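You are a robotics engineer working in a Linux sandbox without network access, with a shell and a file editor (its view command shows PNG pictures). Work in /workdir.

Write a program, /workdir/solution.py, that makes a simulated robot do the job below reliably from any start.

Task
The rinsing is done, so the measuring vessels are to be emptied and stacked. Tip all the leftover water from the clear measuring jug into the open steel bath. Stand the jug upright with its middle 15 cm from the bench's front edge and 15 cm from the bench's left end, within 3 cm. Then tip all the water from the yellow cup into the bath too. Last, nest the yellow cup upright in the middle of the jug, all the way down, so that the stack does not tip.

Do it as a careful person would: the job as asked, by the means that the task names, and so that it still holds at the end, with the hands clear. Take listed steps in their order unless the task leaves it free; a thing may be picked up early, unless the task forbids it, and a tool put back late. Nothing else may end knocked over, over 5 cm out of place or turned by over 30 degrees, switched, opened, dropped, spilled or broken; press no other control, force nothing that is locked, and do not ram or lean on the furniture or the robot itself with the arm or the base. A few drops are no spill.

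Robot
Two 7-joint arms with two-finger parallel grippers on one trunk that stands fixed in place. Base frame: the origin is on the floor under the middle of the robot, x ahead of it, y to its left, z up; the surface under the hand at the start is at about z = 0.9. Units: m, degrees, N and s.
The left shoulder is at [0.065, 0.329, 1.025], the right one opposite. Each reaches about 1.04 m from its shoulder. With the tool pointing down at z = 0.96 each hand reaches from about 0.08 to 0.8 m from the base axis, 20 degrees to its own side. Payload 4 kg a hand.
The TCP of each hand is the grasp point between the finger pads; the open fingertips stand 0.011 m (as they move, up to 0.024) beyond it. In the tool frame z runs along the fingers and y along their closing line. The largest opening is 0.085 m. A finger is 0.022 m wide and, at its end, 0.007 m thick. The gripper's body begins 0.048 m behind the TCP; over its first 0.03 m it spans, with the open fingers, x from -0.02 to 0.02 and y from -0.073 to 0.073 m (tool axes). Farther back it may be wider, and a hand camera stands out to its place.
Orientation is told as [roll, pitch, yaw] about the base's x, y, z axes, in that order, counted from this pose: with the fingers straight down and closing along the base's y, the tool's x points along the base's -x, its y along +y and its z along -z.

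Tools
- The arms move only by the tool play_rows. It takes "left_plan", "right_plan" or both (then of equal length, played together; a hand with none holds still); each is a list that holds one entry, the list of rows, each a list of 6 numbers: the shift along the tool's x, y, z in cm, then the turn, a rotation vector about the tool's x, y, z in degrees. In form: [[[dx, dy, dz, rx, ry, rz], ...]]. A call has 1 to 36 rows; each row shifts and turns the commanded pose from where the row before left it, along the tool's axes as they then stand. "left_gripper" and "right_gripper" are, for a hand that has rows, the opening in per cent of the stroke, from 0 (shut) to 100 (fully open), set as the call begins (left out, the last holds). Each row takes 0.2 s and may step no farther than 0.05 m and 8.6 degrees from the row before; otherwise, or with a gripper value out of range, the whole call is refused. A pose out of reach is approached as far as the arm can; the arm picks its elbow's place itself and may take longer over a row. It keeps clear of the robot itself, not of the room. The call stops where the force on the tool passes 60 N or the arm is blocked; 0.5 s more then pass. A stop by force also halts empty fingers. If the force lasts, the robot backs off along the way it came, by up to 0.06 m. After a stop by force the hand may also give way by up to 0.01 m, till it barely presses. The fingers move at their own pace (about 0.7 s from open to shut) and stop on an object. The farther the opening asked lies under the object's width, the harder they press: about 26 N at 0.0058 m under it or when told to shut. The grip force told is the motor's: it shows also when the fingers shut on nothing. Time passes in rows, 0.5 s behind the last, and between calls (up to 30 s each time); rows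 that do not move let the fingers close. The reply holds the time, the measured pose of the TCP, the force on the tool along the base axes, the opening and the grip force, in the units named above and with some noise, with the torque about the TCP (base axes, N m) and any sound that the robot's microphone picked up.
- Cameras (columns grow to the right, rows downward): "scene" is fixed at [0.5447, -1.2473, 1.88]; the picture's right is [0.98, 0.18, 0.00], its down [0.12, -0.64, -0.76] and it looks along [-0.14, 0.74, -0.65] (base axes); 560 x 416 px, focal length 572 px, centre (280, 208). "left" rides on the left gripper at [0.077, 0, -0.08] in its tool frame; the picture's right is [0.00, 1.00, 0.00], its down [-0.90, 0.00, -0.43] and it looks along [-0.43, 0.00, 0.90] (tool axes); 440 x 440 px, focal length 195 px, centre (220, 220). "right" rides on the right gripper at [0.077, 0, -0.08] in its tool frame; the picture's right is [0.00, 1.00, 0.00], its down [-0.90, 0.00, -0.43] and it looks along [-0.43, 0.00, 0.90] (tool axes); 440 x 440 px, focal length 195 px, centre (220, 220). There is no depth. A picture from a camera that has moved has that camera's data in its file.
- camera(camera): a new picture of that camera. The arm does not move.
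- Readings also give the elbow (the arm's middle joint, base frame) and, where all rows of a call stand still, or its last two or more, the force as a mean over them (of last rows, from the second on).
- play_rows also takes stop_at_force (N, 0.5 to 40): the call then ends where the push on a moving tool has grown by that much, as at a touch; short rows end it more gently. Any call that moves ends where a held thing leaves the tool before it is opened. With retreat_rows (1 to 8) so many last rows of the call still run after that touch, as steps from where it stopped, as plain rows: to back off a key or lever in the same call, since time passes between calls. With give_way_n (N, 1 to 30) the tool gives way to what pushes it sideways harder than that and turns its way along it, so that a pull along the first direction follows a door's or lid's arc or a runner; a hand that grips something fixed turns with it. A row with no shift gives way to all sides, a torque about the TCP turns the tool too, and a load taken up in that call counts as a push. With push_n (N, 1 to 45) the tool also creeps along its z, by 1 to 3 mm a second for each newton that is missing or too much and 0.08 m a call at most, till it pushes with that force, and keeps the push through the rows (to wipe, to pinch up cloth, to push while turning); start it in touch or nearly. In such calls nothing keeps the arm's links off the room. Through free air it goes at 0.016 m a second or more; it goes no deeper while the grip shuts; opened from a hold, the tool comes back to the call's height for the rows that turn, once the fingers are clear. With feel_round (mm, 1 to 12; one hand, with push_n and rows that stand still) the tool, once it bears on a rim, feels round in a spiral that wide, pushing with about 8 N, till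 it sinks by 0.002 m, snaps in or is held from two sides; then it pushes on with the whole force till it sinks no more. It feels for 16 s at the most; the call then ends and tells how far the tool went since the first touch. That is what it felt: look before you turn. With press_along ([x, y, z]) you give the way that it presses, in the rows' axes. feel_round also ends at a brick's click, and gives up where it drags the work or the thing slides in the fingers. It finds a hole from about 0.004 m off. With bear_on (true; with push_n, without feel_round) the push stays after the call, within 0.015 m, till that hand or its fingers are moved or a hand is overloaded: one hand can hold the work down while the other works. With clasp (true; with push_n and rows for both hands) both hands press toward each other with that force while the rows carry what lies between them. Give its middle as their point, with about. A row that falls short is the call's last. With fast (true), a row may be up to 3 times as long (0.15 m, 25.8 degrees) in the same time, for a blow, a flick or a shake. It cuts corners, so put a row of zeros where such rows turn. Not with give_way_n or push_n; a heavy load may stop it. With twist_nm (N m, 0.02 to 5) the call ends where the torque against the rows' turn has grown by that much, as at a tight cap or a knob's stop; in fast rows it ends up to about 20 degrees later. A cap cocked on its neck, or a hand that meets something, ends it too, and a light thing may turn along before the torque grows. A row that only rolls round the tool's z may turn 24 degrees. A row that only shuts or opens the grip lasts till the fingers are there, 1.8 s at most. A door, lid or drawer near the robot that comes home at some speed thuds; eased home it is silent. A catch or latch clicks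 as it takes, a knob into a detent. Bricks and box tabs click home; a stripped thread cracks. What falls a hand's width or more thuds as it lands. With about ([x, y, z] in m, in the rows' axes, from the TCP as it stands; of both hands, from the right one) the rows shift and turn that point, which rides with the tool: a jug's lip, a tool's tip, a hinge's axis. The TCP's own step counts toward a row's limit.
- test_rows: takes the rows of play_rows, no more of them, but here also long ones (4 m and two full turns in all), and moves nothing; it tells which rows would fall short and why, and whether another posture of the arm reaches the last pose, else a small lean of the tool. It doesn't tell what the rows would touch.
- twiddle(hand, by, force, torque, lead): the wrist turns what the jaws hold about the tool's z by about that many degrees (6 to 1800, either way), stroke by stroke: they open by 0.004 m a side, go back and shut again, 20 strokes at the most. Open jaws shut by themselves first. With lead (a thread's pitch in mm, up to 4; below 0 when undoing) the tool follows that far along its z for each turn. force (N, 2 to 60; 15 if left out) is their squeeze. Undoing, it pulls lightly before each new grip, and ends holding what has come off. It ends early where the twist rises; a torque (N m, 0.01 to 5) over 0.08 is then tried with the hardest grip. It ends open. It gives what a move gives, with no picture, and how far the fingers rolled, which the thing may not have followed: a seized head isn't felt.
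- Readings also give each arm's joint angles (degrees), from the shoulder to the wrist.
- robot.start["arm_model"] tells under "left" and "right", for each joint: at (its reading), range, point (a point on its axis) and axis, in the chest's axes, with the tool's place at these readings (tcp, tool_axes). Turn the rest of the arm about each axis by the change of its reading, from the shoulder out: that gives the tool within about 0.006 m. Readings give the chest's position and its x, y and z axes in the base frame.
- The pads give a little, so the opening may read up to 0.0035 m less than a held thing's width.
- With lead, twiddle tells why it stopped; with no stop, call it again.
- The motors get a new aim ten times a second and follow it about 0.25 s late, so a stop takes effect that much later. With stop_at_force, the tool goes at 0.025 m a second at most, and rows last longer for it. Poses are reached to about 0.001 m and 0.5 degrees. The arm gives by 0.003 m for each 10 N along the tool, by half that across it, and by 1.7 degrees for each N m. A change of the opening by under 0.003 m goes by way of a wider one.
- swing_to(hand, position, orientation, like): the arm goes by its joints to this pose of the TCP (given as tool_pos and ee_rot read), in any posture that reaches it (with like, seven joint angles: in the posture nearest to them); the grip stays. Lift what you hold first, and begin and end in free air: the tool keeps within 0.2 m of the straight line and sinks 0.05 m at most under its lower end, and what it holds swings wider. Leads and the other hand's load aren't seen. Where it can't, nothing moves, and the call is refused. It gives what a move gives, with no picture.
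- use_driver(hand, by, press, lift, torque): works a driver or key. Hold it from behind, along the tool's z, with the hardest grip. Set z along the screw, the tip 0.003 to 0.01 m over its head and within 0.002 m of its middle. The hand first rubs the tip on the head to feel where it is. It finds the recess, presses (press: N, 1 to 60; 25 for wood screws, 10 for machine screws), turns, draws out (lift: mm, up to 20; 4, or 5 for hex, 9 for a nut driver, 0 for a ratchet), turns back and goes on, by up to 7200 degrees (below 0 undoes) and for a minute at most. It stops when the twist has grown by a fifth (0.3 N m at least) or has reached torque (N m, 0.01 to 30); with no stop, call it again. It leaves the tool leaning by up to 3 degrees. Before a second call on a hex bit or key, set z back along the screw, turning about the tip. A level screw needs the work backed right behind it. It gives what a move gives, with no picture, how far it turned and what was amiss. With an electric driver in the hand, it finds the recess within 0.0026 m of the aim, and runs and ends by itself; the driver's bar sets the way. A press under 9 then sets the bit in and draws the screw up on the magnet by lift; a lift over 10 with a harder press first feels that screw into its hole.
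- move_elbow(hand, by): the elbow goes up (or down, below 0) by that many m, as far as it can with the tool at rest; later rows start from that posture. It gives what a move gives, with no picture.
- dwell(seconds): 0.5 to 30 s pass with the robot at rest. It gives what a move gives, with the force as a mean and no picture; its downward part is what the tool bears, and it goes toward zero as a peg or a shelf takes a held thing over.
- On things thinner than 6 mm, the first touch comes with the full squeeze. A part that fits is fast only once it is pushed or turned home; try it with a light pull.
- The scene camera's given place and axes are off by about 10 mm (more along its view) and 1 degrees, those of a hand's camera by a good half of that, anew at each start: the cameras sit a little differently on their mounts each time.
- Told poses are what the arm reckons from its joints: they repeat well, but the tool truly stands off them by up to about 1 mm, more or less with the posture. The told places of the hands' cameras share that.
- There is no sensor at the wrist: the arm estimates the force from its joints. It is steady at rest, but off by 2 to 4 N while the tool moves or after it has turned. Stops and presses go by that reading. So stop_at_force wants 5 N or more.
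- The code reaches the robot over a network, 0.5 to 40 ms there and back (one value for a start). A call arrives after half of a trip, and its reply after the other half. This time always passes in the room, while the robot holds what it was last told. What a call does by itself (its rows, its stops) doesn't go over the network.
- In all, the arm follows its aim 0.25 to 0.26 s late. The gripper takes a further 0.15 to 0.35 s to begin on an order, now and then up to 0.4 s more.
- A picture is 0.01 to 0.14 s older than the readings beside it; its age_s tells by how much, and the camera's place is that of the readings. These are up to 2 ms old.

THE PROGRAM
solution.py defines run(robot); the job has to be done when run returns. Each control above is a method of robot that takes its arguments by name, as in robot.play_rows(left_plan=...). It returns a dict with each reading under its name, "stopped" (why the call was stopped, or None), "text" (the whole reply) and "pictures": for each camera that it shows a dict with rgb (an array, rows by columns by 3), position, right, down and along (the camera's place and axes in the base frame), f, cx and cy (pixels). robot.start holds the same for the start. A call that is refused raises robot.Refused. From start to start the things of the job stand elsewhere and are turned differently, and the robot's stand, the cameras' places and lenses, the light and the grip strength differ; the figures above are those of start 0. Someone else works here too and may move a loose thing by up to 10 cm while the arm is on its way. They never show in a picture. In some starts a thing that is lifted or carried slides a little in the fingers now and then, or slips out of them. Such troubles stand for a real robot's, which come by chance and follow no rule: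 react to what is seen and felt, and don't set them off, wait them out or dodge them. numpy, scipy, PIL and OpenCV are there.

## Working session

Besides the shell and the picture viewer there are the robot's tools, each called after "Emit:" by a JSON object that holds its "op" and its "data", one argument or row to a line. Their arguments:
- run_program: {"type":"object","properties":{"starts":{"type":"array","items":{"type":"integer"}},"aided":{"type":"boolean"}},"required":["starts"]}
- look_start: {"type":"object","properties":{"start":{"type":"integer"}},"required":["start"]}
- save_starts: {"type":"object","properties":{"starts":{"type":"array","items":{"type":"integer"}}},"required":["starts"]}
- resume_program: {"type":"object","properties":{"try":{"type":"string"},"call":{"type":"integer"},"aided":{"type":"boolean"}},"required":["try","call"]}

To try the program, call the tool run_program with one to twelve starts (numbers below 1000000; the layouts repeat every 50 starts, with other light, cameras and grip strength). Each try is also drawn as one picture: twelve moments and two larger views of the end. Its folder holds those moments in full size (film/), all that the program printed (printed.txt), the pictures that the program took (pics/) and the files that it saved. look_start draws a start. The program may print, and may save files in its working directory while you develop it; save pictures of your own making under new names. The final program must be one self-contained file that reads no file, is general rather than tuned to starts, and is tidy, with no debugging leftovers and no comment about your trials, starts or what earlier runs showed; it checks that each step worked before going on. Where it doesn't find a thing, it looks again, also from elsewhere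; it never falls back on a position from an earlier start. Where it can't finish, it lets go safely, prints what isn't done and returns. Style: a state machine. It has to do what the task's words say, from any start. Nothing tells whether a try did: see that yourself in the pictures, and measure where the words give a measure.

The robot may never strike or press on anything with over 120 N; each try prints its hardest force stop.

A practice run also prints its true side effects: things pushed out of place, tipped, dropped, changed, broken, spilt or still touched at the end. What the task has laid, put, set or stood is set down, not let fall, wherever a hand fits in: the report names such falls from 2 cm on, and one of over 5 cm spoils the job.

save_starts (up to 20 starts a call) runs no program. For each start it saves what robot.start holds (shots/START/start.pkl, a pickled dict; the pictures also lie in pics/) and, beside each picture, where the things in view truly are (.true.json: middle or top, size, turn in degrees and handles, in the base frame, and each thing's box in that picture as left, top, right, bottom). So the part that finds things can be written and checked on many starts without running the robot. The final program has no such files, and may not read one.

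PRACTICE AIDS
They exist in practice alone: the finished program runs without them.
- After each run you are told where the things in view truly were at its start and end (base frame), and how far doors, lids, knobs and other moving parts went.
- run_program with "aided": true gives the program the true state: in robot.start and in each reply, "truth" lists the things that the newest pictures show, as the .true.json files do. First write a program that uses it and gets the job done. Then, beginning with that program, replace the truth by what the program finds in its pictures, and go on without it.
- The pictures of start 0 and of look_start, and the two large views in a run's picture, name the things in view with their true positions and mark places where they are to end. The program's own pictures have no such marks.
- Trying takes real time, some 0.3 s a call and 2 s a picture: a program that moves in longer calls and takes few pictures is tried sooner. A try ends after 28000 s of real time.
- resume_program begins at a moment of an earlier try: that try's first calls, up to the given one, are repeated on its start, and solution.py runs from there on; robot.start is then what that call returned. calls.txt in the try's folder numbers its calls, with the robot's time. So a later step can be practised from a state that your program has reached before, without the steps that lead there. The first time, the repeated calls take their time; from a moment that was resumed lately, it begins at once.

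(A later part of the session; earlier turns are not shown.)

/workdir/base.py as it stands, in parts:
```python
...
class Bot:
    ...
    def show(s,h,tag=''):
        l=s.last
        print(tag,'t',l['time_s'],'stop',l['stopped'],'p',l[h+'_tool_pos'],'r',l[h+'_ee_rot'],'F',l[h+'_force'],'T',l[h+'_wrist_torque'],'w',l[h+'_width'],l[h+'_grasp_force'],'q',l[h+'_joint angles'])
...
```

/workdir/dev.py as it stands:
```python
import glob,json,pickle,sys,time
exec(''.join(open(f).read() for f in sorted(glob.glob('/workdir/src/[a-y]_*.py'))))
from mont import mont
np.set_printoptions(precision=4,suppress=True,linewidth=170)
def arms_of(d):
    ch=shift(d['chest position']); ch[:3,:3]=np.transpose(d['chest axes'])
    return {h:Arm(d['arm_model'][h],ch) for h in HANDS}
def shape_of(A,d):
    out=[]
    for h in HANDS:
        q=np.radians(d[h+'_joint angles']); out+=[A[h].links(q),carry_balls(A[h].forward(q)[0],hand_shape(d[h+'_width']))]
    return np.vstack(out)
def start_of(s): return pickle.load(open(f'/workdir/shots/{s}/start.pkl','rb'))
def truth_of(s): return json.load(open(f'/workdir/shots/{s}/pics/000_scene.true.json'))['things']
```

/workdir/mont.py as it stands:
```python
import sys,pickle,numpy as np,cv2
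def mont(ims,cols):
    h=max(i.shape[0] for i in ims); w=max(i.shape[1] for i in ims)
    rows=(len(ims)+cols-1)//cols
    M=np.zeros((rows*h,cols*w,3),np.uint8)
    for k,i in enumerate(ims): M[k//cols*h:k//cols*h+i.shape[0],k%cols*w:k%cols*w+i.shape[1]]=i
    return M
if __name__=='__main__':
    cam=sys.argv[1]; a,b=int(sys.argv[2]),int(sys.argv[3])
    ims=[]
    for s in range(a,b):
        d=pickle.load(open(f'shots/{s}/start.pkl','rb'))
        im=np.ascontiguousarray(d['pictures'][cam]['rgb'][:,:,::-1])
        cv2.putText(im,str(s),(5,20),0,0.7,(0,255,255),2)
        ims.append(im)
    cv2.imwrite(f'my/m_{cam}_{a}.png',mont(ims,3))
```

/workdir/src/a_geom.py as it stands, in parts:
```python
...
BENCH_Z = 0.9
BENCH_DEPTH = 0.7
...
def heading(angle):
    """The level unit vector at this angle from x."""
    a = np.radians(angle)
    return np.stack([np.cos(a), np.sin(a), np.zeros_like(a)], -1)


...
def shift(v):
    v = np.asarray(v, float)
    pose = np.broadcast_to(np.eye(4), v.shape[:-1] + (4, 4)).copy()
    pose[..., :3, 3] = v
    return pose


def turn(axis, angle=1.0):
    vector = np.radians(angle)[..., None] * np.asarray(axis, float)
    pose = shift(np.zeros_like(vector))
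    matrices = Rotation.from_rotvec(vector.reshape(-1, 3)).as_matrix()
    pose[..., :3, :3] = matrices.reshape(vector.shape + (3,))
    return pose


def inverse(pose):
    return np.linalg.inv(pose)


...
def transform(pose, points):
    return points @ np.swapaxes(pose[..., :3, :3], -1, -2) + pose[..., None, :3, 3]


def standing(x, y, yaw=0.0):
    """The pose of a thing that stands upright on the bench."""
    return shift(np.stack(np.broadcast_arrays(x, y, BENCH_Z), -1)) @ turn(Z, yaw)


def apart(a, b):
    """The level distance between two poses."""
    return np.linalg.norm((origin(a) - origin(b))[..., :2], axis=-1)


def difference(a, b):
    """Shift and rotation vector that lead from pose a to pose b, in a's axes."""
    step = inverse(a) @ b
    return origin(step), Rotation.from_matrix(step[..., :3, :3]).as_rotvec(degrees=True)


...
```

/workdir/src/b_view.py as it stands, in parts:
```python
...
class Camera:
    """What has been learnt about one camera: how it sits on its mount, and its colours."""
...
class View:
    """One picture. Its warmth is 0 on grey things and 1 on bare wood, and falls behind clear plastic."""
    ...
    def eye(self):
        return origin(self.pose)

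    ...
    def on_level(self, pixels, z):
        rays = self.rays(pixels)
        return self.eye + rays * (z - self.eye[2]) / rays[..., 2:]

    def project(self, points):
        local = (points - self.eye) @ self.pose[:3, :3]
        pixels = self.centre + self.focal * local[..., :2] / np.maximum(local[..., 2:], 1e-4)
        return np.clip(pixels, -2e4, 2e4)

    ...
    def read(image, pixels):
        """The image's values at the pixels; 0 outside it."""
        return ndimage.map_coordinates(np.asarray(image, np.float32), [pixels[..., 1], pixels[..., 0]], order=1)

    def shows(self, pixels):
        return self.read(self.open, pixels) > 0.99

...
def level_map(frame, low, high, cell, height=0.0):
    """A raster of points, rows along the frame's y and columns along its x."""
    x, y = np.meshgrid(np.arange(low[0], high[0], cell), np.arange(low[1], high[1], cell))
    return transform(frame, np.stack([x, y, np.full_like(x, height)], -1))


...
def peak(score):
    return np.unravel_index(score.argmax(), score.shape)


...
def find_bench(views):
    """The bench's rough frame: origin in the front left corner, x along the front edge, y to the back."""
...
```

Emit:
{"op": "run_program", "data": {
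  "starts": [0,4,33,37],
  "aided": true
}}

```text
start 0: the program ran to its end; ended at 68 s after 27 calls; force stops 0; side effects: none; picture: runs/007_start0/film.png
truly, at the start (base frame, m): measuring jug middle [0.407, -0.342, 0.972], turned -90.0 degrees; ultrasonic bath middle [0.586, -0.287, 0.99], turned 83.0 degrees; plastic cup middle [0.273, -0.591, 0.95], turned 99.0 degrees; ultrasonic bath timer knob middle [0.686, -0.265, 0.932], turned to 0.0 degrees (shut 0.0, open 270.0); tester lid middle [0.473, -0.685, 0.995], turned to -0.0 degrees (shut 0.0, open 100.0)
truly, at the end (base frame, m): measuring jug middle [0.407, -0.342, 0.972], turned -90.0 degrees; ultrasonic bath middle [0.586, -0.287, 0.99], turned 83.0 degrees; fitting bench top top [0.58, -1.3, 0.9], turned -90.0 degrees; plastic cup middle [0.273, -0.591, 0.95], turned 99.0 degrees; tester lid middle [0.473, -0.685, 0.995], turned to -0.0 degrees (shut 0.0, open 100.0)
truly, parts that move: ultrasonic bath timer knob turns from 0 (shut) to 270 (open) degrees: 0 at the start, 0 to 0 on the way, 0 at the end; tester lid turns from 0 (shut) to 100 (open) degrees: -0 at the start, -0 to -0 on the way, -0 at the end; green test button slides from 0 (shut) to 4 (open) mm: -0 at the start, -0 to -0 on the way, -0 at the end; tester power switch turns from 0 (shut) to 90 (open) degrees: 0 at the start, 0 to 0 on the way, 0 at the end

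start 4: the program ran to its end; ended at 84 s after 27 calls; force stops 0; side effects: none; picture: runs/007_start4/film.png
truly, at the start (base frame, m): measuring jug middle [0.518, -0.126, 0.972], turned -45.0 degrees; ultrasonic bath middle [0.684, 0.21, 0.99], turned -60.0 degrees; plastic cup middle [0.677, -0.086, 0.95], turned -173.0 degrees; ultrasonic bath timer knob middle [0.617, 0.132, 0.932], turned to 0.0 degrees (shut 0.0, open 270.0); sealant tin middle [0.666, 0.479, 0.925], turned -45.0 degrees; tester lid middle [0.819, -0.15, 0.995], turned to -0.0 degrees (shut 0.0, open 100.0); green test button middle [0.872, -0.281, 0.959], slid to -0.0 (shut 0.0, open 0.004); sealant tin middle [0.737, 0.409, 0.925], turned -45.0 degrees; ultrasonic bath power button middle [0.652, 0.083, 0.926], slid to -0.0 (shut 0.0, open 0.002)
truly, at the end (base frame, m): measuring jug middle [0.518, -0.126, 0.972], turned -45.0 degrees; ultrasonic bath middle [0.684, 0.21, 0.99], turned -60.0 degrees; fitting bench top top [1.329, -0.509, 0.9], turned -45.0 degrees; plastic cup middle [0.677, -0.086, 0.95], turned -173.0 degrees
truly, parts that move: ultrasonic bath timer knob turns from 0 (shut) to 270 (open) degrees: 0 at the start, 0 to 0 on the way, 0 at the end; tester lid turns from 0 (shut) to 100 (open) degrees: -0 at the start, -0 to -0 on the way, -0 at the end; green test button slides from 0 (shut) to 4 (open) mm: -0 at the start, -0 to -0 on the way, -0 at the end; ultrasonic bath power button slides from 0 (shut) to 2 (open) mm: -0 at the start, -0 to -0 on the way, -0 at the end; tester power switch turns from 0 (shut) to 90 (open) degrees: 0 at the start, 0 to 0 on the way, 0 at the end

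start 33: the program ran to its end; ended at 72 s after 27 calls; force stops 0; side effects: none; picture: runs/007_start33/film.png
truly, at the start (base frame, m): measuring jug middle [0.532, 0.311, 0.972], turned 0.0 degrees; ultrasonic bath middle [0.274, 0.597, 0.99], turned 167.0 degrees; plastic cup middle [0.596, 0.521, 0.95], turned 57.0 degrees; tester lid middle [0.735, 0.473, 0.995], turned to -0.0 degrees (shut 0.0, open 100.0); left fitting bench drawer middle [0.611, 0.447, 0.777], slid to 0.0 (shut 0.0, open 0.465)
truly, at the end (base frame, m): measuring jug middle [0.532, 0.311, 0.972], turned 0.0 degrees; ultrasonic bath middle [0.274, 0.597, 0.99], turned 167.0 degrees; fitting bench top top [1.35, 0.58, 0.9], turned 0.0 degrees; plastic cup middle [0.596, 0.521, 0.95], turned 57.0 degrees
truly, parts that move: tester lid turns from 0 (shut) to 100 (open) degrees: -0 at the start, -0 to -0 on the way, -0 at the end; left fitting bench drawer slides from 0 (shut) to 465 (open) mm: 0 at the start, 0 to 0 on the way, 0 at the end; ultrasonic bath timer knob turns from 0 (shut) to 270 (open) degrees: 0 at the start, 0 to 0 on the way, 0 at the end; green test button slides from 0 (shut) to 4 (open) mm: -0 at the start, -0 to -0 on the way, -0 at the end; tester power switch turns from 0 (shut) to 90 (open) degrees: 0 at the start, 0 to 0 on the way, 0 at the end

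start 37: the program ran to its end; ended at 79 s after 26 calls; force stops 0; side effects: none; picture: runs/007_start37/film.png
truly, at the start (base frame, m): measuring jug middle [0.373, -0.123, 0.972], turned -90.0 degrees; ultrasonic bath middle [0.658, -0.403, 0.99], turned 116.0 degrees; plastic cup middle [0.307, -0.733, 0.95], turned -36.0 degrees; tester lid middle [0.473, -0.635, 0.995], turned to -0.0 degrees (shut 0.0, open 100.0); left fitting bench drawer middle [0.447, -0.511, 0.777], slid to 0.0 (shut 0.0, open 0.465)
truly, at the end (base frame, m): measuring jug middle [0.373, -0.123, 0.972], turned -90.0 degrees; ultrasonic bath middle [0.658, -0.403, 0.99], turned 116.0 degrees; plastic cup middle [0.307, -0.733, 0.95], turned -36.0 degrees; tester lid middle [0.473, -0.635, 0.995], turned to -0.0 degrees (shut 0.0, open 100.0)
truly, parts that move: tester lid turns from 0 (shut) to 100 (open) degrees: -0 at the start, -0 to -0 on the way, -0 at the end; left fitting bench drawer slides from 0 (shut) to 465 (open) mm: 0 at the start, 0 to 0 on the way, 0 at the end; ultrasonic bath timer knob turns from 0 (shut) to 270 (open) degrees: 0 at the start, 0 to 0 on the way, 0 at the end; green test button slides from 0 (shut) to 4 (open) mm: -0 at the start, -0 to -0 on the way, -0 at the end; tester power switch turns from 0 (shut) to 90 (open) degrees: 0 at the start, 0 to 0 on the way, 0 at the end; gauge needle turns from 0 (shut) to 270 (open) degrees: 0 at the start, 0 to 0 on the way, 0 at the end
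survey left the robot refused a move (it found no way there; nothing moved)
```

Emit:
{"op": "run_program", "data": {
  "starts": [2,6,7,10,16,20,26,28,31,32],
  "aided": true
}}

```text
start 2: the program ran to its end; ended at 82 s after 27 calls; force stops 0; side effects: none; picture: runs/008_start2/film.png
truly, at the start (base frame, m): measuring jug middle [0.406, 0.011, 0.972], turned -45.0 degrees; ultrasonic bath middle [0.871, 0.101, 0.99], turned 149.0 degrees; plastic cup middle [0.807, -0.409, 0.95], turned -106.0 degrees; sealant tin middle [0.708, 0.438, 0.925], turned -45.0 degrees
truly, at the end (base frame, m): measuring jug middle [0.406, 0.011, 0.972], turned -45.0 degrees; ultrasonic bath middle [0.871, 0.101, 0.99], turned 149.0 degrees; plastic cup middle [0.807, -0.409, 0.95], turned -106.0 degrees
truly, parts that move: tester lid turns from 0 (shut) to 100 (open) degrees: -0 at the start, -0 to -0 on the way, -0 at the end; green test button slides from 0 (shut) to 4 (open) mm: -0 at the start, -0 to -0 on the way, -0 at the end; tester power switch turns from 0 (shut) to 90 (open) degrees: 0 at the start, 0 to 0 on the way, 0 at the end

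start 6: the program ran to its end; ended at 87 s after 27 calls; force stops 0; side effects: none; picture: runs/008_start6/film.png
truly, at the start (base frame, m): measuring jug middle [0.426, 0.113, 0.972], turned -45.0 degrees; ultrasonic bath middle [0.925, 0.167, 0.99], turned -74.0 degrees; plastic cup middle [0.66, -0.08, 0.95], turned -49.0 degrees
truly, at the end (base frame, m): measuring jug middle [0.426, 0.113, 0.972], turned -45.0 degrees; ultrasonic bath middle [0.925, 0.167, 0.99], turned -74.0 degrees; plastic cup middle [0.66, -0.08, 0.95], turned -49.0 degrees
truly, parts that move: ultrasonic bath timer knob turns from 0 (shut) to 270 (open) degrees: 0 at the start, 0 to 0 on the way, 0 at the end; ultrasonic bath power button slides from 0 (shut) to 2 (open) mm: -0 at the start, -0 to -0 on the way, -0 at the end; tester lid turns from 0 (shut) to 100 (open) degrees: -0 at the start, -0 to -0 on the way, -0 at the end; green test button slides from 0 (shut) to 4 (open) mm: -0 at the start, -0 to -0 on the way, -0 at the end; tester power switch turns from 0 (shut) to 90 (open) degrees: 0 at the start, 0 to 0 on the way, 0 at the end

start 7: the program ran to its end; ended at 78 s after 27 calls; force stops 0; side effects: none; picture: runs/008_start7/film.png
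truly, at the start (base frame, m): measuring jug middle [0.41, 0.156, 0.972], turned -45.0 degrees; ultrasonic bath middle [0.679, 0.2, 0.99], turned 139.0 degrees; plastic cup middle [0.757, -0.268, 0.95], turned 59.0 degrees; sealant tin middle [0.699, 0.446, 0.925], turned -45.0 degrees; sealant tin middle [0.77, 0.375, 0.925], turned -45.0 degrees
truly, at the end (base frame, m): measuring jug middle [0.41, 0.156, 0.972], turned -45.0 degrees; ultrasonic bath middle [0.679, 0.2, 0.99], turned 139.0 degrees; plastic cup middle [0.757, -0.268, 0.95], turned 59.0 degrees; sealant tin middle [0.699, 0.446, 0.925], turned -45.0 degrees
truly, parts that move: tester lid turns from 0 (shut) to 100 (open) degrees: -0 at the start, -0 to -0 on the way, -0 at the end; green test button slides from 0 (shut) to 4 (open) mm: -0 at the start, -0 to -0 on the way, -0 at the end; tester power switch turns from 0 (shut) to 90 (open) degrees: 0 at the start, 0 to 0 on the way, 0 at the end

start 10: the program ran to its end; ended at 83 s after 27 calls; force stops 0; side effects: none; picture: runs/008_start10/film.png
truly, at the start (base frame, m): measuring jug middle [0.608, 0.214, 0.972], turned -45.0 degrees; ultrasonic bath middle [0.953, 0.104, 0.99], turned 155.0 degrees; plastic cup middle [0.711, -0.17, 0.95], turned -92.0 degrees
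truly, at the end (base frame, m): measuring jug middle [0.608, 0.214, 0.972], turned -45.0 degrees; ultrasonic bath middle [0.953, 0.104, 0.99], turned 155.0 degrees; plastic cup middle [0.711, -0.17, 0.95], turned -92.0 degrees
truly, parts that move: tester lid turns from 0 (shut) to 100 (open) degrees: -0 at the start, -0 to -0 on the way, -0 at the end; green test button slides from 0 (shut) to 4 (open) mm: -0 at the start, -0 to -0 on the way, -0 at the end

start 16: the program ran to its end; ended at 86 s after 27 calls; force stops 0; side effects: none; picture: runs/008_start16/film.png
truly, at the start (base frame, m): measuring jug middle [0.744, 0.132, 0.972], turned -45.0 degrees; ultrasonic bath middle [0.635, 0.307, 0.99], turned -132.0 degrees; plastic cup middle [0.658, -0.167, 0.95], turned 81.0 degrees; ultrasonic bath power button middle [0.504, 0.298, 0.926], slid to -0.0 (shut 0.0, open 0.002); ultrasonic bath timer knob middle [0.541, 0.347, 0.932], turned to 0.0 degrees (shut 0.0, open 270.0)
truly, at the end (base frame, m): measuring jug middle [0.744, 0.132, 0.972], turned -45.0 degrees; ultrasonic bath middle [0.635, 0.307, 0.99], turned -132.0 degrees; plastic cup middle [0.658, -0.167, 0.95], turned 81.0 degrees
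truly, parts that move: ultrasonic bath power button slides from 0 (shut) to 2 (open) mm: -0 at the start, -0 to -0 on the way, -0 at the end; ultrasonic bath timer knob turns from 0 (shut) to 270 (open) degrees: 0 at the start, 0 to 0 on the way, 0 at the end; tester lid turns from 0 (shut) to 100 (open) degrees: -0 at the start, -0 to -0 on the way, -0 at the end; green test button slides from 0 (shut) to 4 (open) mm: -0 at the start, -0 to -0 on the way, -0 at the end; tester power switch turns from 0 (shut) to 90 (open) degrees: 0 at the start, 0 to 0 on the way, 0 at the end

start 20: the program ran to its end; ended at 85 s after 27 calls; force stops 0; side effects: none; picture: runs/008_start20/film.png
truly, at the start (base frame, m): measuring jug middle [0.651, -0.063, 0.972], turned -45.0 degrees; ultrasonic bath middle [0.669, 0.32, 0.99], turned 146.0 degrees; plastic cup middle [0.78, 0.006, 0.95], turned -103.0 degrees; sealant tin middle [0.699, 0.517, 0.925], turned -45.0 degrees; tester lid middle [0.855, -0.114, 0.995], turned to -0.0 degrees (shut 0.0, open 100.0)
truly, at the end (base frame, m): measuring jug middle [0.651, -0.063, 0.972], turned -45.0 degrees; ultrasonic bath middle [0.669, 0.32, 0.99], turned 146.0 degrees; plastic cup middle [0.78, 0.006, 0.95], turned -103.0 degrees
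truly, parts that move: tester lid turns from 0 (shut) to 100 (open) degrees: -0 at the start, -0 to -0 on the way, -0 at the end; green test button slides from 0 (shut) to 4 (open) mm: -0 at the start, -0 to -0 on the way, -0 at the end; tester power switch turns from 0 (shut) to 90 (open) degrees: 0 at the start, 0 to 0 on the way, 0 at the end

start 26: the program ran to its end; ended at 77 s after 27 calls; force stops 0; side effects: none; picture: runs/008_start26/film.png
truly, at the start (base frame, m): measuring jug middle [0.522, 0.145, 0.972], turned -90.0 degrees; ultrasonic bath middle [0.699, -0.068, 0.99], turned 11.0 degrees; plastic cup middle [0.441, -0.219, 0.95], turned 117.0 degrees; green test button middle [0.518, -0.415, 0.959], slid to -0.0 (shut 0.0, open 0.004); tester lid middle [0.573, -0.285, 0.995], turned to -0.0 degrees (shut 0.0, open 100.0); tester power switch middle [0.575, -0.45, 0.974], turned to 0.0 degrees (shut 0.0, open 90.0); drive motor middle [0.483, -0.632, 0.919], turned -175.0 degrees
truly, at the end (base frame, m): measuring jug middle [0.522, 0.145, 0.972], turned -90.0 degrees; ultrasonic bath middle [0.699, -0.068, 0.99], turned 11.0 degrees; plastic cup middle [0.441, -0.219, 0.95], turned 117.0 degrees; tester power switch middle [0.575, -0.45, 0.974], turned to 0.0 degrees (shut 0.0, open 90.0); tester lid middle [0.573, -0.285, 0.995], turned to -0.0 degrees (shut 0.0, open 100.0); drive motor middle [0.483, -0.632, 0.919], turned -175.0 degrees
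truly, parts that move: green test button slides from 0 (shut) to 4 (open) mm: -0 at the start, -0 to -0 on the way, -0 at the end; tester lid turns from 0 (shut) to 100 (open) degrees: -0 at the start, -0 to -0 on the way, -0 at the end; tester power switch turns from 0 (shut) to 90 (open) degrees: 0 at the start, 0 to 0 on the way, 0 at the end; ultrasonic bath timer knob turns from 0 (shut) to 270 (open) degrees: 0 at the start, 0 to 0 on the way, 0 at the end; gauge needle turns from 0 (shut) to 270 (open) degrees: 0 at the start, 0 to 0 on the way, 0 at the end

start 28: the program ran to its end; ended at 83 s after 27 calls; force stops 0; side effects: none; picture: runs/008_start28/film.png
truly, at the start (base frame, m): measuring jug middle [0.652, -0.16, 0.972], turned -45.0 degrees; ultrasonic bath middle [0.761, 0.09, 0.99], turned 119.0 degrees; plastic cup middle [0.851, -0.433, 0.95], turned -132.0 degrees; sealant tin middle [0.771, 0.375, 0.925], turned -45.0 degrees
truly, at the end (base frame, m): measuring jug middle [0.652, -0.16, 0.972], turned -45.0 degrees; ultrasonic bath middle [0.761, 0.09, 0.99], turned 119.0 degrees; fitting bench top top [1.365, -0.544, 0.9], turned -45.0 degrees; plastic cup middle [0.851, -0.433, 0.95], turned -132.0 degrees
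truly, parts that move: tester lid turns from 0 (shut) to 100 (open) degrees: -0 at the start, -0 to -0 on the way, -0 at the end; green test button slides from 0 (shut) to 4 (open) mm: -0 at the start, -0 to -0 on the way, -0 at the end; tester power switch turns from 0 (shut) to 90 (open) degrees: 0 at the start, 0 to 0 on the way, 0 at the end

start 31: the program ran to its end; ended at 79 s after 27 calls; force stops 0; side effects: none; picture: runs/008_start31/film.png
truly, at the start (base frame, m): measuring jug middle [0.559, -0.061, 0.972], turned -45.0 degrees; ultrasonic bath middle [0.563, 0.249, 0.99], turned -43.0 degrees; plastic cup middle [0.79, -0.353, 0.95], turned -154.0 degrees; ultrasonic bath timer knob middle [0.522, 0.156, 0.932], turned to 0.0 degrees (shut 0.0, open 270.0); sealant tin middle [0.682, 0.464, 0.925], turned -45.0 degrees; sealant tin middle [0.752, 0.393, 0.925], turned -45.0 degrees
truly, at the end (base frame, m): measuring jug middle [0.559, -0.061, 0.972], turned -45.0 degrees; ultrasonic bath middle [0.563, 0.249, 0.99], turned -43.0 degrees; fitting bench top top [1.329, -0.509, 0.9], turned -45.0 degrees; plastic cup middle [0.79, -0.353, 0.95], turned -154.0 degrees; sealant tin middle [0.682, 0.464, 0.925], turned -45.0 degrees
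truly, parts that move: ultrasonic bath timer knob turns from 0 (shut) to 270 (open) degrees: 0 at the start, 0 to 0 on the way, 0 at the end; tester lid turns from 0 (shut) to 100 (open) degrees: -0 at the start, -0 to -0 on the way, -0 at the end; green test button slides from 0 (shut) to 4 (open) mm: -0 at the start, -0 to -0 on the way, -0 at the end; ultrasonic bath power button slides from 0 (shut) to 2 (open) mm: -0 at the start, -0 to -0 on the way, -0 at the end; tester power switch turns from 0 (shut) to 90 (open) degrees: 0 at the start, 0 to 0 on the way, 0 at the end

start 32: the program ran to its end; ended at 79 s after 27 calls; force stops 0; side effects: none; picture: runs/008_start32/film.png
truly, at the start (base frame, m): measuring jug middle [0.518, -0.053, 0.972], turned -45.0 degrees; ultrasonic bath middle [0.964, 0.22, 0.99], turned 135.0 degrees; plastic cup middle [0.751, -0.296, 0.95], turned -62.0 degrees
truly, at the end (base frame, m): measuring jug middle [0.518, -0.053, 0.972], turned -45.0 degrees; ultrasonic bath middle [0.964, 0.22, 0.99], turned 135.0 degrees; plastic cup middle [0.751, -0.296, 0.95], turned -62.0 degrees
truly, parts that move: tester lid turns from 0 (shut) to 100 (open) degrees: -0 at the start, -0 to -0 on the way, -0 at the end; green test button slides from 0 (shut) to 4 (open) mm: -0 at the start, -0 to -0 on the way, -0 at the end; tester power switch turns from 0 (shut) to 90 (open) degrees: 0 at the start, 0 to 0 on the way, 0 at the end
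```

```bash
cd /workdir; cat >> dev.py <<'E'
def logs(pat='00[78]'):
    fs=glob.glob(f'/workdir/runs/{pat}_start*/log.pkl'); return sorted(fs,key=lambda f:int(f.split('start')[1].split('/')[0]))
def things(t): return t['things'] if isinstance(t,dict) else t
def load(f):
    L=pickle.load(open(f,'rb')); cams={n:Camera(n) for n in ('scene','left','right')}; V=[]; T={}
    for e in L:
        v=View(cams[e['name']],e['pic'],e['shape']); v.tag=e['tag']; v.bgr=np.ascontiguousarray(e['pic']['rgb'][:,:,::-1]); v.e=e; V.append(v)
        for t in things(e['truth'] or []): T.setdefault(t['name'],t)
    return int(f.split('start')[1].split('/')[0]),V,cams,T
def true_bench(T):
    t=T['fitting bench top']; return standing(*t['top'][:2],t['yaw'])@shift([-1.2,-.35,0])
def true_jug(T):
    t=T['measuring jug']; return standing(*t['centre'][:2],t['yaw'])@shift([-.015,0,0])
def true_of(T,n):
    t=T[n]; return standing(*t['centre'][:2],t['yaw'])
E
python3 - <<'E'
from dev import *
ims=[]
for f in ('runs/007_start4/log.pkl','runs/007_start37/log.pkl'):
    s,V,c,T=load(f); ims+=[cv2.resize(v.bgr,(220,220),interpolation=cv2.INTER_AREA) for v in V[3:] if v.camera.name!='scene']
cv2.imwrite('my/a.png',mont(ims,5))
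E
```

```text
(no output)
```

View /workdir/my/a.png

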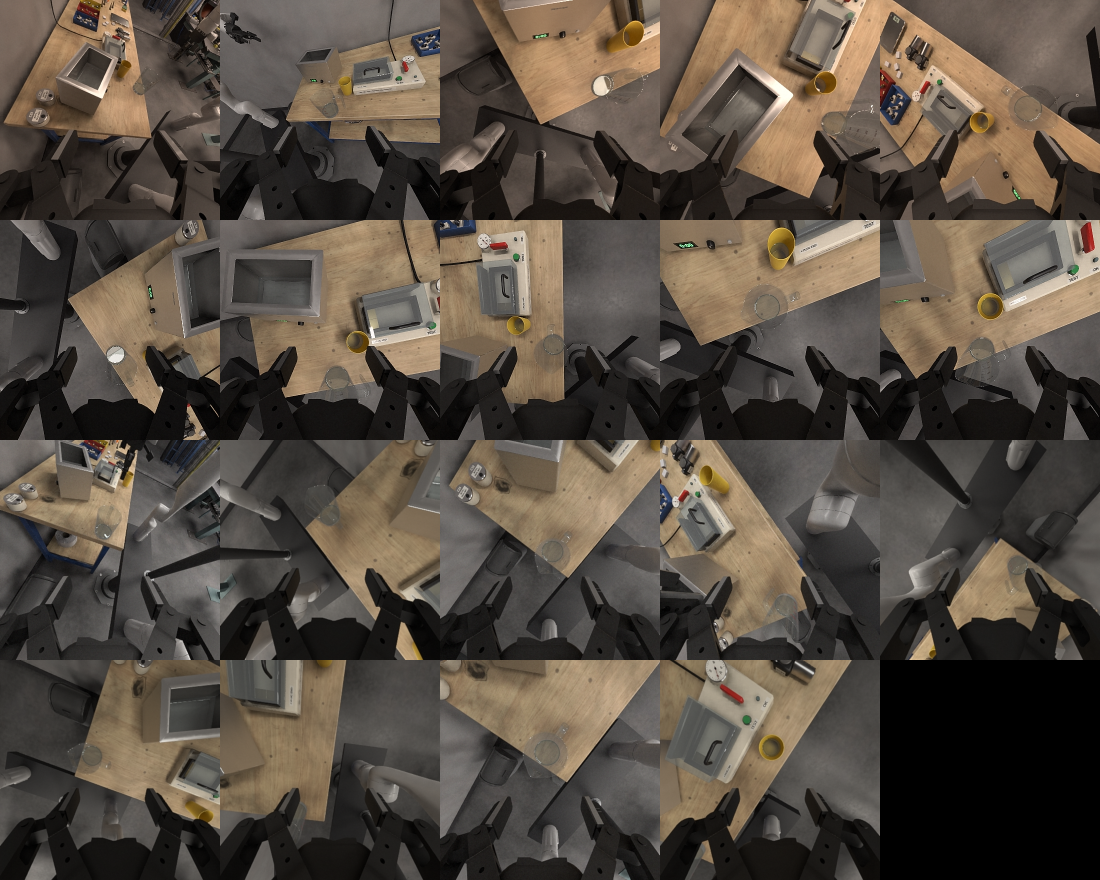

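```bash
cd /workdir; cat > src/c_calib.py <<'E'


def bench_edge_points(view, bench, side, reach):
    """Where the wood ends along the left end (side 0) or the front edge (side 1), in the bench's frame."""
    inward = np.arange(-reach, reach, 0.001)
    local = np.zeros((40, len(inward), 3))
    local[..., side], local[..., 1 - side] = inward, np.linspace(0.02, 0.68, 40)[:, None]
    pixels = view.project(transform(bench, local))
    warmth, shown = np.clip(view.read(view.warmth, pixels), 0, 1), view.shows(pixels)
    amount = view.read(view.warmth * np.exp(view.light), pixels)
    mean = ndimage.uniform_filter1d(warmth, 15, axis=1)
    rise = ndimage.gaussian_filter1d(amount, 2, axis=1, order=1)
    rise *= (np.roll(mean, 13, 1) < 0.25) & (np.roll(mean, -13, 1) > 0.7)
    rise *= ndimage.minimum_filter1d(shown, 41, axis=1, mode="constant")
    return local[np.arange(len(local)), rise.argmax(1), :2][rise.max(1) > 0]


def refine_bench(views, bench):
    """Fit the frame to the two edges, as seen from over the bench, where its sides do not show."""
    for reach in (0.12, 0.04):
        edges = []
        for side in (0, 1):
            over = [transform(inverse(bench), view.eye[None])[0, side] for view in views]
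            least = min(-0.005, max(over) - 0.05)
            edges.append(np.vstack([bench_edge_points(view, bench, side, reach)
                                    for view, inside in zip(views, over) if inside > least]))
        if min(map(len, edges)) < 8:
            return None

        def misses(v):
            return np.concatenate([(edge - v[:2]) @ heading(v[2] + 90 * side)[:2]
                                   for side, edge in enumerate(edges)])

        fit = [np.median(edges[0][:, 0]), np.median(edges[1][:, 1]), 0.0]
        for scale in (0.01, 0.002):
            fit = least_squares(misses, fit, loss="cauchy", f_scale=scale, x_scale=[0.01, 0.01, 1]).x
        bench = bench @ shift([*fit[:2], 0]) @ turn(Z, fit[2])
    return bench if np.mean(np.abs(misses(fit)) < 0.006) > 0.6 else None


# --------------------------------------------------------------- calibration

GRAIN_CELL = 0.0025
GRAIN_PATCH = 12


def grain_map(view, points):
    """The wood's grain as seen from straight above, and where whole patches of it are in view."""
    pixels = view.project(points)
    light = view.read(view.light, pixels)
    grain = cv2.GaussianBlur(light, (0, 0), 0.8) - cv2.GaussianBlur(light, (0, 0), 3.5)
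    wood = view.read((view.warmth > 0.5) & (view.warmth < 1.6) & view.open, pixels)
    return grain, ndimage.uniform_filter(wood, 2 * GRAIN_PATCH + 9) > 0.985


def match_grain(one, other, search):
    """Raster places (row, column) of the same patches of grain in two maps."""
    (first, first_whole), (second, second_whole) = one, other
    r, wide = GRAIN_PATCH, GRAIN_PATCH + search
    matches = []
    for i, j in product(*(range(wide, size - wide, 14) for size in first.shape)):
        if first_whole[i, j] and second_whole[i, j]:
            likeness = cv2.matchTemplate(second[i - wide:i + wide + 1, j - wide:j + wide + 1],
                                         first[i - r:i + r + 1, j - r:j + r + 1], cv2.TM_CCOEFF_NORMED)
            a, b = peak(likeness)
            if likeness[a, b] > 0.65 and 0 < min(a, b) and max(a, b) < 2 * search:
                fine = [(low - high) / (2 * (low - 2 * top + high) - 1e-9)
                        for low, top, high in (likeness[a - 1:a + 2, b], likeness[a, b - 1:b + 2])]
                matches.append([[i, j], [i + a - search + fine[0], j + b - search + fine[1]]])
    return np.reshape(matches, (-1, 2, 2))


def calibrate(views, bench):
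    """Find how each camera sits on its mount, so that all pictures agree on the wood's grain."""
    cameras = list(dict.fromkeys(view.camera for view in views))
    spread = np.array([[0.01] * 3 + [1.0] * 3 if camera.name == "scene" else [0.005] * 3 + [0.5] * 3
                       for camera in cameras])
    low = np.array([-0.1, -0.1])
    points = level_map(bench, low, (1.0, BENCH_DEPTH + 0.1), GRAIN_CELL)

    def pixels_at(view, places):
        flat = low + GRAIN_CELL * places[:, ::-1]
        return view.project(transform(bench, np.pad(flat, ((0, 0), (0, 1)))))

    def misses(state, pairs):
        for camera, offset in zip(cameras, state.reshape(-1, 6) * spread):
            camera.mount = shift(offset[:3]) @ turn(offset[3:])
        gaps = [(a.on_level(in_a, BENCH_Z) - b.on_level(in_b, BENCH_Z))[:, :2] for a, in_a, b, in_b in pairs]
        return np.concatenate([1000 * np.vstack(gaps).ravel(), 0.7 * state])

    state = np.zeros(spread.size)
    for search, scales in ((16, (6.0, 1.5)), (3, (0.8,))):
        maps = {view: grain_map(view, points) for view in views}
        pairs = []
        for a, b in combinations(views, 2):
            places = match_grain(maps[a], maps[b], search)
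            pairs.append((a, pixels_at(a, places[:, 0]), b, pixels_at(b, places[:, 1])))
        for scale in scales:
            state = least_squares(misses, state, args=(pairs,), loss="cauchy", f_scale=scale, max_nfev=25).x
        agreeing = np.sum(np.abs(misses(state, pairs)[:-state.size]) < 1.5)
    return agreeing > 200
E
cat >> dev.py <<'E'
def true_bench(T):
    if 'fitting bench top' in T:
        t=T['fitting bench top']; return standing(*t['top'][:2],t['yaw'])@shift([-1.2,-.35,0])
    t=T['tester lid']; return standing(*t['pivot'][:2],T['measuring jug']['yaw'])@shift([-.65,-.335,0])
E
cat > t_cal.py <<'E'
from dev import *
M={}
for f in logs():
    s,V,cams,T=load(f); S=[v for v in V if v.tag in('start','park','survey')]; tb=true_bench(T)
    t=time.time(); B=find_bench(S); ok=calibrate(S,B); B2=refine_bench(S,B)
    e=lambda B:'%5.1f %5.1f %5.2f'%(*difference(tb,B)[0][:2]*1000,difference(tb,B)[1][2])
    print('%2d'%s,ok,e(B),'|',e(B2) if B2 is not None else None,'%.1fs'%(time.time()-t),*[np.r_[difference(np.eye(4),c.mount)[0]*1000,difference(np.eye(4),c.mount)[1]].round(1) for c in list(cams.values())[1:]])
    M[f]=({n:c.mount for n,c in cams.items()},B2)
pickle.dump(M,open('my/mounts.pkl','wb'))
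E
python3 t_cal.py
```

```text
 0 True -10.0   5.0  0.00 |   2.3   1.2 -0.08 2.2s [-0.2  0.4 -4.2 -0.6  0.4 -0.2] [-2.3 -6.4  2.9 -0.5 -0.7 -0. ]
 2 True  -7.4  -7.8  0.00 |   2.7   0.1  0.07 2.9s [  2.8  -5.3 -10.   -0.2  -0.3   0. ] [-0.3  0.6 -0.7 -0.7 -0.5  0.4]
 4 True  32.2   3.5  0.00 |   3.5   1.4  0.07 2.2s [-7.   0.5  6.3 -0.2  0.2 -0.6] [-1.6  3.7 -4.7  0.1 -0.   0.3]
 6 True   3.2  -4.2  0.00 |   2.5  -0.3 -0.16 2.2s [  2.    0.2 -11.5   0.    0.1  -0.4] [ 4.8 -4.2  1.8 -0.1 -0.5 -0. ]
 7 True  -3.2   3.5  0.00 |   2.9   1.7 -0.08 2.2s [-1.7  5.3 -1.6  0.5  0.2 -0.2] [ 4.4  0.   2.2  0.1 -0.3  0.1]
10 True   3.2  -4.2  0.00 |   0.9   0.5 -0.01 2.3s [-3.4  0.5  6.2  0.2  0.3  0.3] [-2.3  1.1 12.3  0.2  0.1 -0.2]
16 True  20.9   6.4  0.00 |   0.6   2.8 -0.11 2.3s [-3.4  1.6 -1.9 -0.3  0.6 -0.2] [  3.6  -1.4 -13.6  -0.3   0.1  -0.1]
20 True  10.3  -4.2  0.00 |   0.8  -0.2  0.05 2.2s [ 0.4  6.4  5.3  0.6 -0.3  0.4] [ 3.3 -1.3 10.7  0.5  0.2  0. ]
26 True   0.0  -5.0  0.00 |   2.4   0.6  0.07 1.8s [ 2.6 -0.4 -5.4  0.2  0.4 -0.3] [-5.3  0.4 -7.9  0.3  0.5  0. ]
28 True  13.8  -7.8  0.00 |   0.5   0.7 -0.11 2.4s [-2.4  7.8 -2.  -0.3  0.1 -0.6] [ -0.9   1.3 -12.    0.5  -0.7  -0.5]
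31 True  11.0   3.5  0.00 |   3.4   1.8  0.02 2.5s [ 0.1 -4.   7.3  0.5  0.5 -0.5] [ 2.2 -0.1  8.5  0.1  0.4  0.6]
32 True  -0.3 -14.8  0.00 |  -0.5   1.9 -0.11 2.7s [-5.5  2.6  3.   0.6 -0.2  0.4] [ 2.   2.7 -9.2 -0.1  0.1 -0.1]
33 True   0.0 -10.0  0.00 |   1.5   1.1 -0.04 2.7s [-0.4 -8.9 -0.1  0.4 -0.1 -0.1] [ 2.2 -0.6 -4.2  0.5  0.   0.5]
37 True -20.0 -25.0  0.00 |   1.6   1.0 -0.13 2.1s [-0.  -6.5 -0.6  0.5  0.2  0.1] [-3.1 -2.  -9.9 -0.6 -0.3 -0.1]
```

```bash
cd /workdir; cat >> dev.py <<'E'
def loadc(f):
    s,V,cams,T=load(f); m,B=pickle.load(open('/workdir/my/mounts.pkl','rb'))[f]
    for n in cams: cams[n].mount=m[n]
    return s,V,B,T
def gridimg(a,lo,cell,vmin,vmax,k=1,cmap=True):
    g=np.clip((a-vmin)/(vmax-vmin)*255,0,255).astype(np.uint8); im=cv2.applyColorMap(g,cv2.COLORMAP_TURBO) if cmap else cv2.cvtColor(g,cv2.COLOR_GRAY2BGR)
    ov=im.copy()
    for ax in (0,1):
        for n in range(-30,31):
            x=int(round((n*.01-lo[ax])/cell)); c=(0,0,255) if n%5==0 else (255,255,255)
            cv2.line(ov,*(((x,0),(x,9999)) if ax==0 else ((0,x),(9999,x))),c,1)
    return cv2.addWeighted(im,.8,ov,.2,0)
E
python3 - <<'E'
from dev import *
acc={}
def add(k,v,img,P,w=1):
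    px=v.project(P); o=v.read(v.open,px)*w; a=acc.setdefault(k,[0,0]); a[0]=a[0]+o*v.read(img,px); a[1]=a[1]+o
for f in logs():
    s,V,B,T=loadc(f); J=true_jug(T); Ba=true_of(T,'ultrasonic bath'); C=true_of(T,'plastic cup')
    for v in V:
        if v.tag in('survey','measuring jug','plastic cup'):
            if s not in (4,37):
                if apart(v.pose,J)<.1:
                    add('jr',v,np.clip(v.warmth,0,1.2),level_map(J,(-.085,-.075),(.12,.075),.0005,.145))
                    add('jh',v,v.light,level_map(J,(-.085,-.075),(.12,.075),.0005,.135))
                if apart(v.pose,J)<.25: add('jb',v,np.clip(v.warmth,0,1.2),level_map(J,(-.085,-.075),(.12,.075),.0005,.01))
            if apart(v.pose,Ba)<.3:
                add('bl',v,v.light,level_map(Ba,(-.16,-.12),(.16,.12),.0008,.18)); add('bw',v,np.clip(v.warmth,-.3,1),level_map(Ba,(-.16,-.12),(.16,.12),.0008,.18))
        e=transform(inverse(J),v.eye[None])[0]
        if abs(e[1])>.6*e[2] and abs(e[1])>abs(e[0]):
            add('js',v,np.clip(v.warmth,0,1.2),level_map(J@turn(X,-90),(-.085,-.165),(.12,.01),.0005,0))
g=lambda k:acc[k][0]/np.maximum(acc[k][1],1e-3)
cv2.imwrite('my/a.png',mont([gridimg(g('jr'),(-.085,-.075),.0005,.4,1.05),gridimg(g('jb'),(-.085,-.075),.0005,.2,1.05),gridimg(g('jh'),(-.085,-.075),.0005,4.5,5.1,cmap=False),gridimg(g('js'),(-.085,-.165),.0005,.3,1.0),gridimg(g('bl'),(-.16,-.12),.0008,3.8,5.3,cmap=False),gridimg(g('bw'),(-.16,-.12),.0008,-.3,1)],3))
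E
```

```text
(no output)
```

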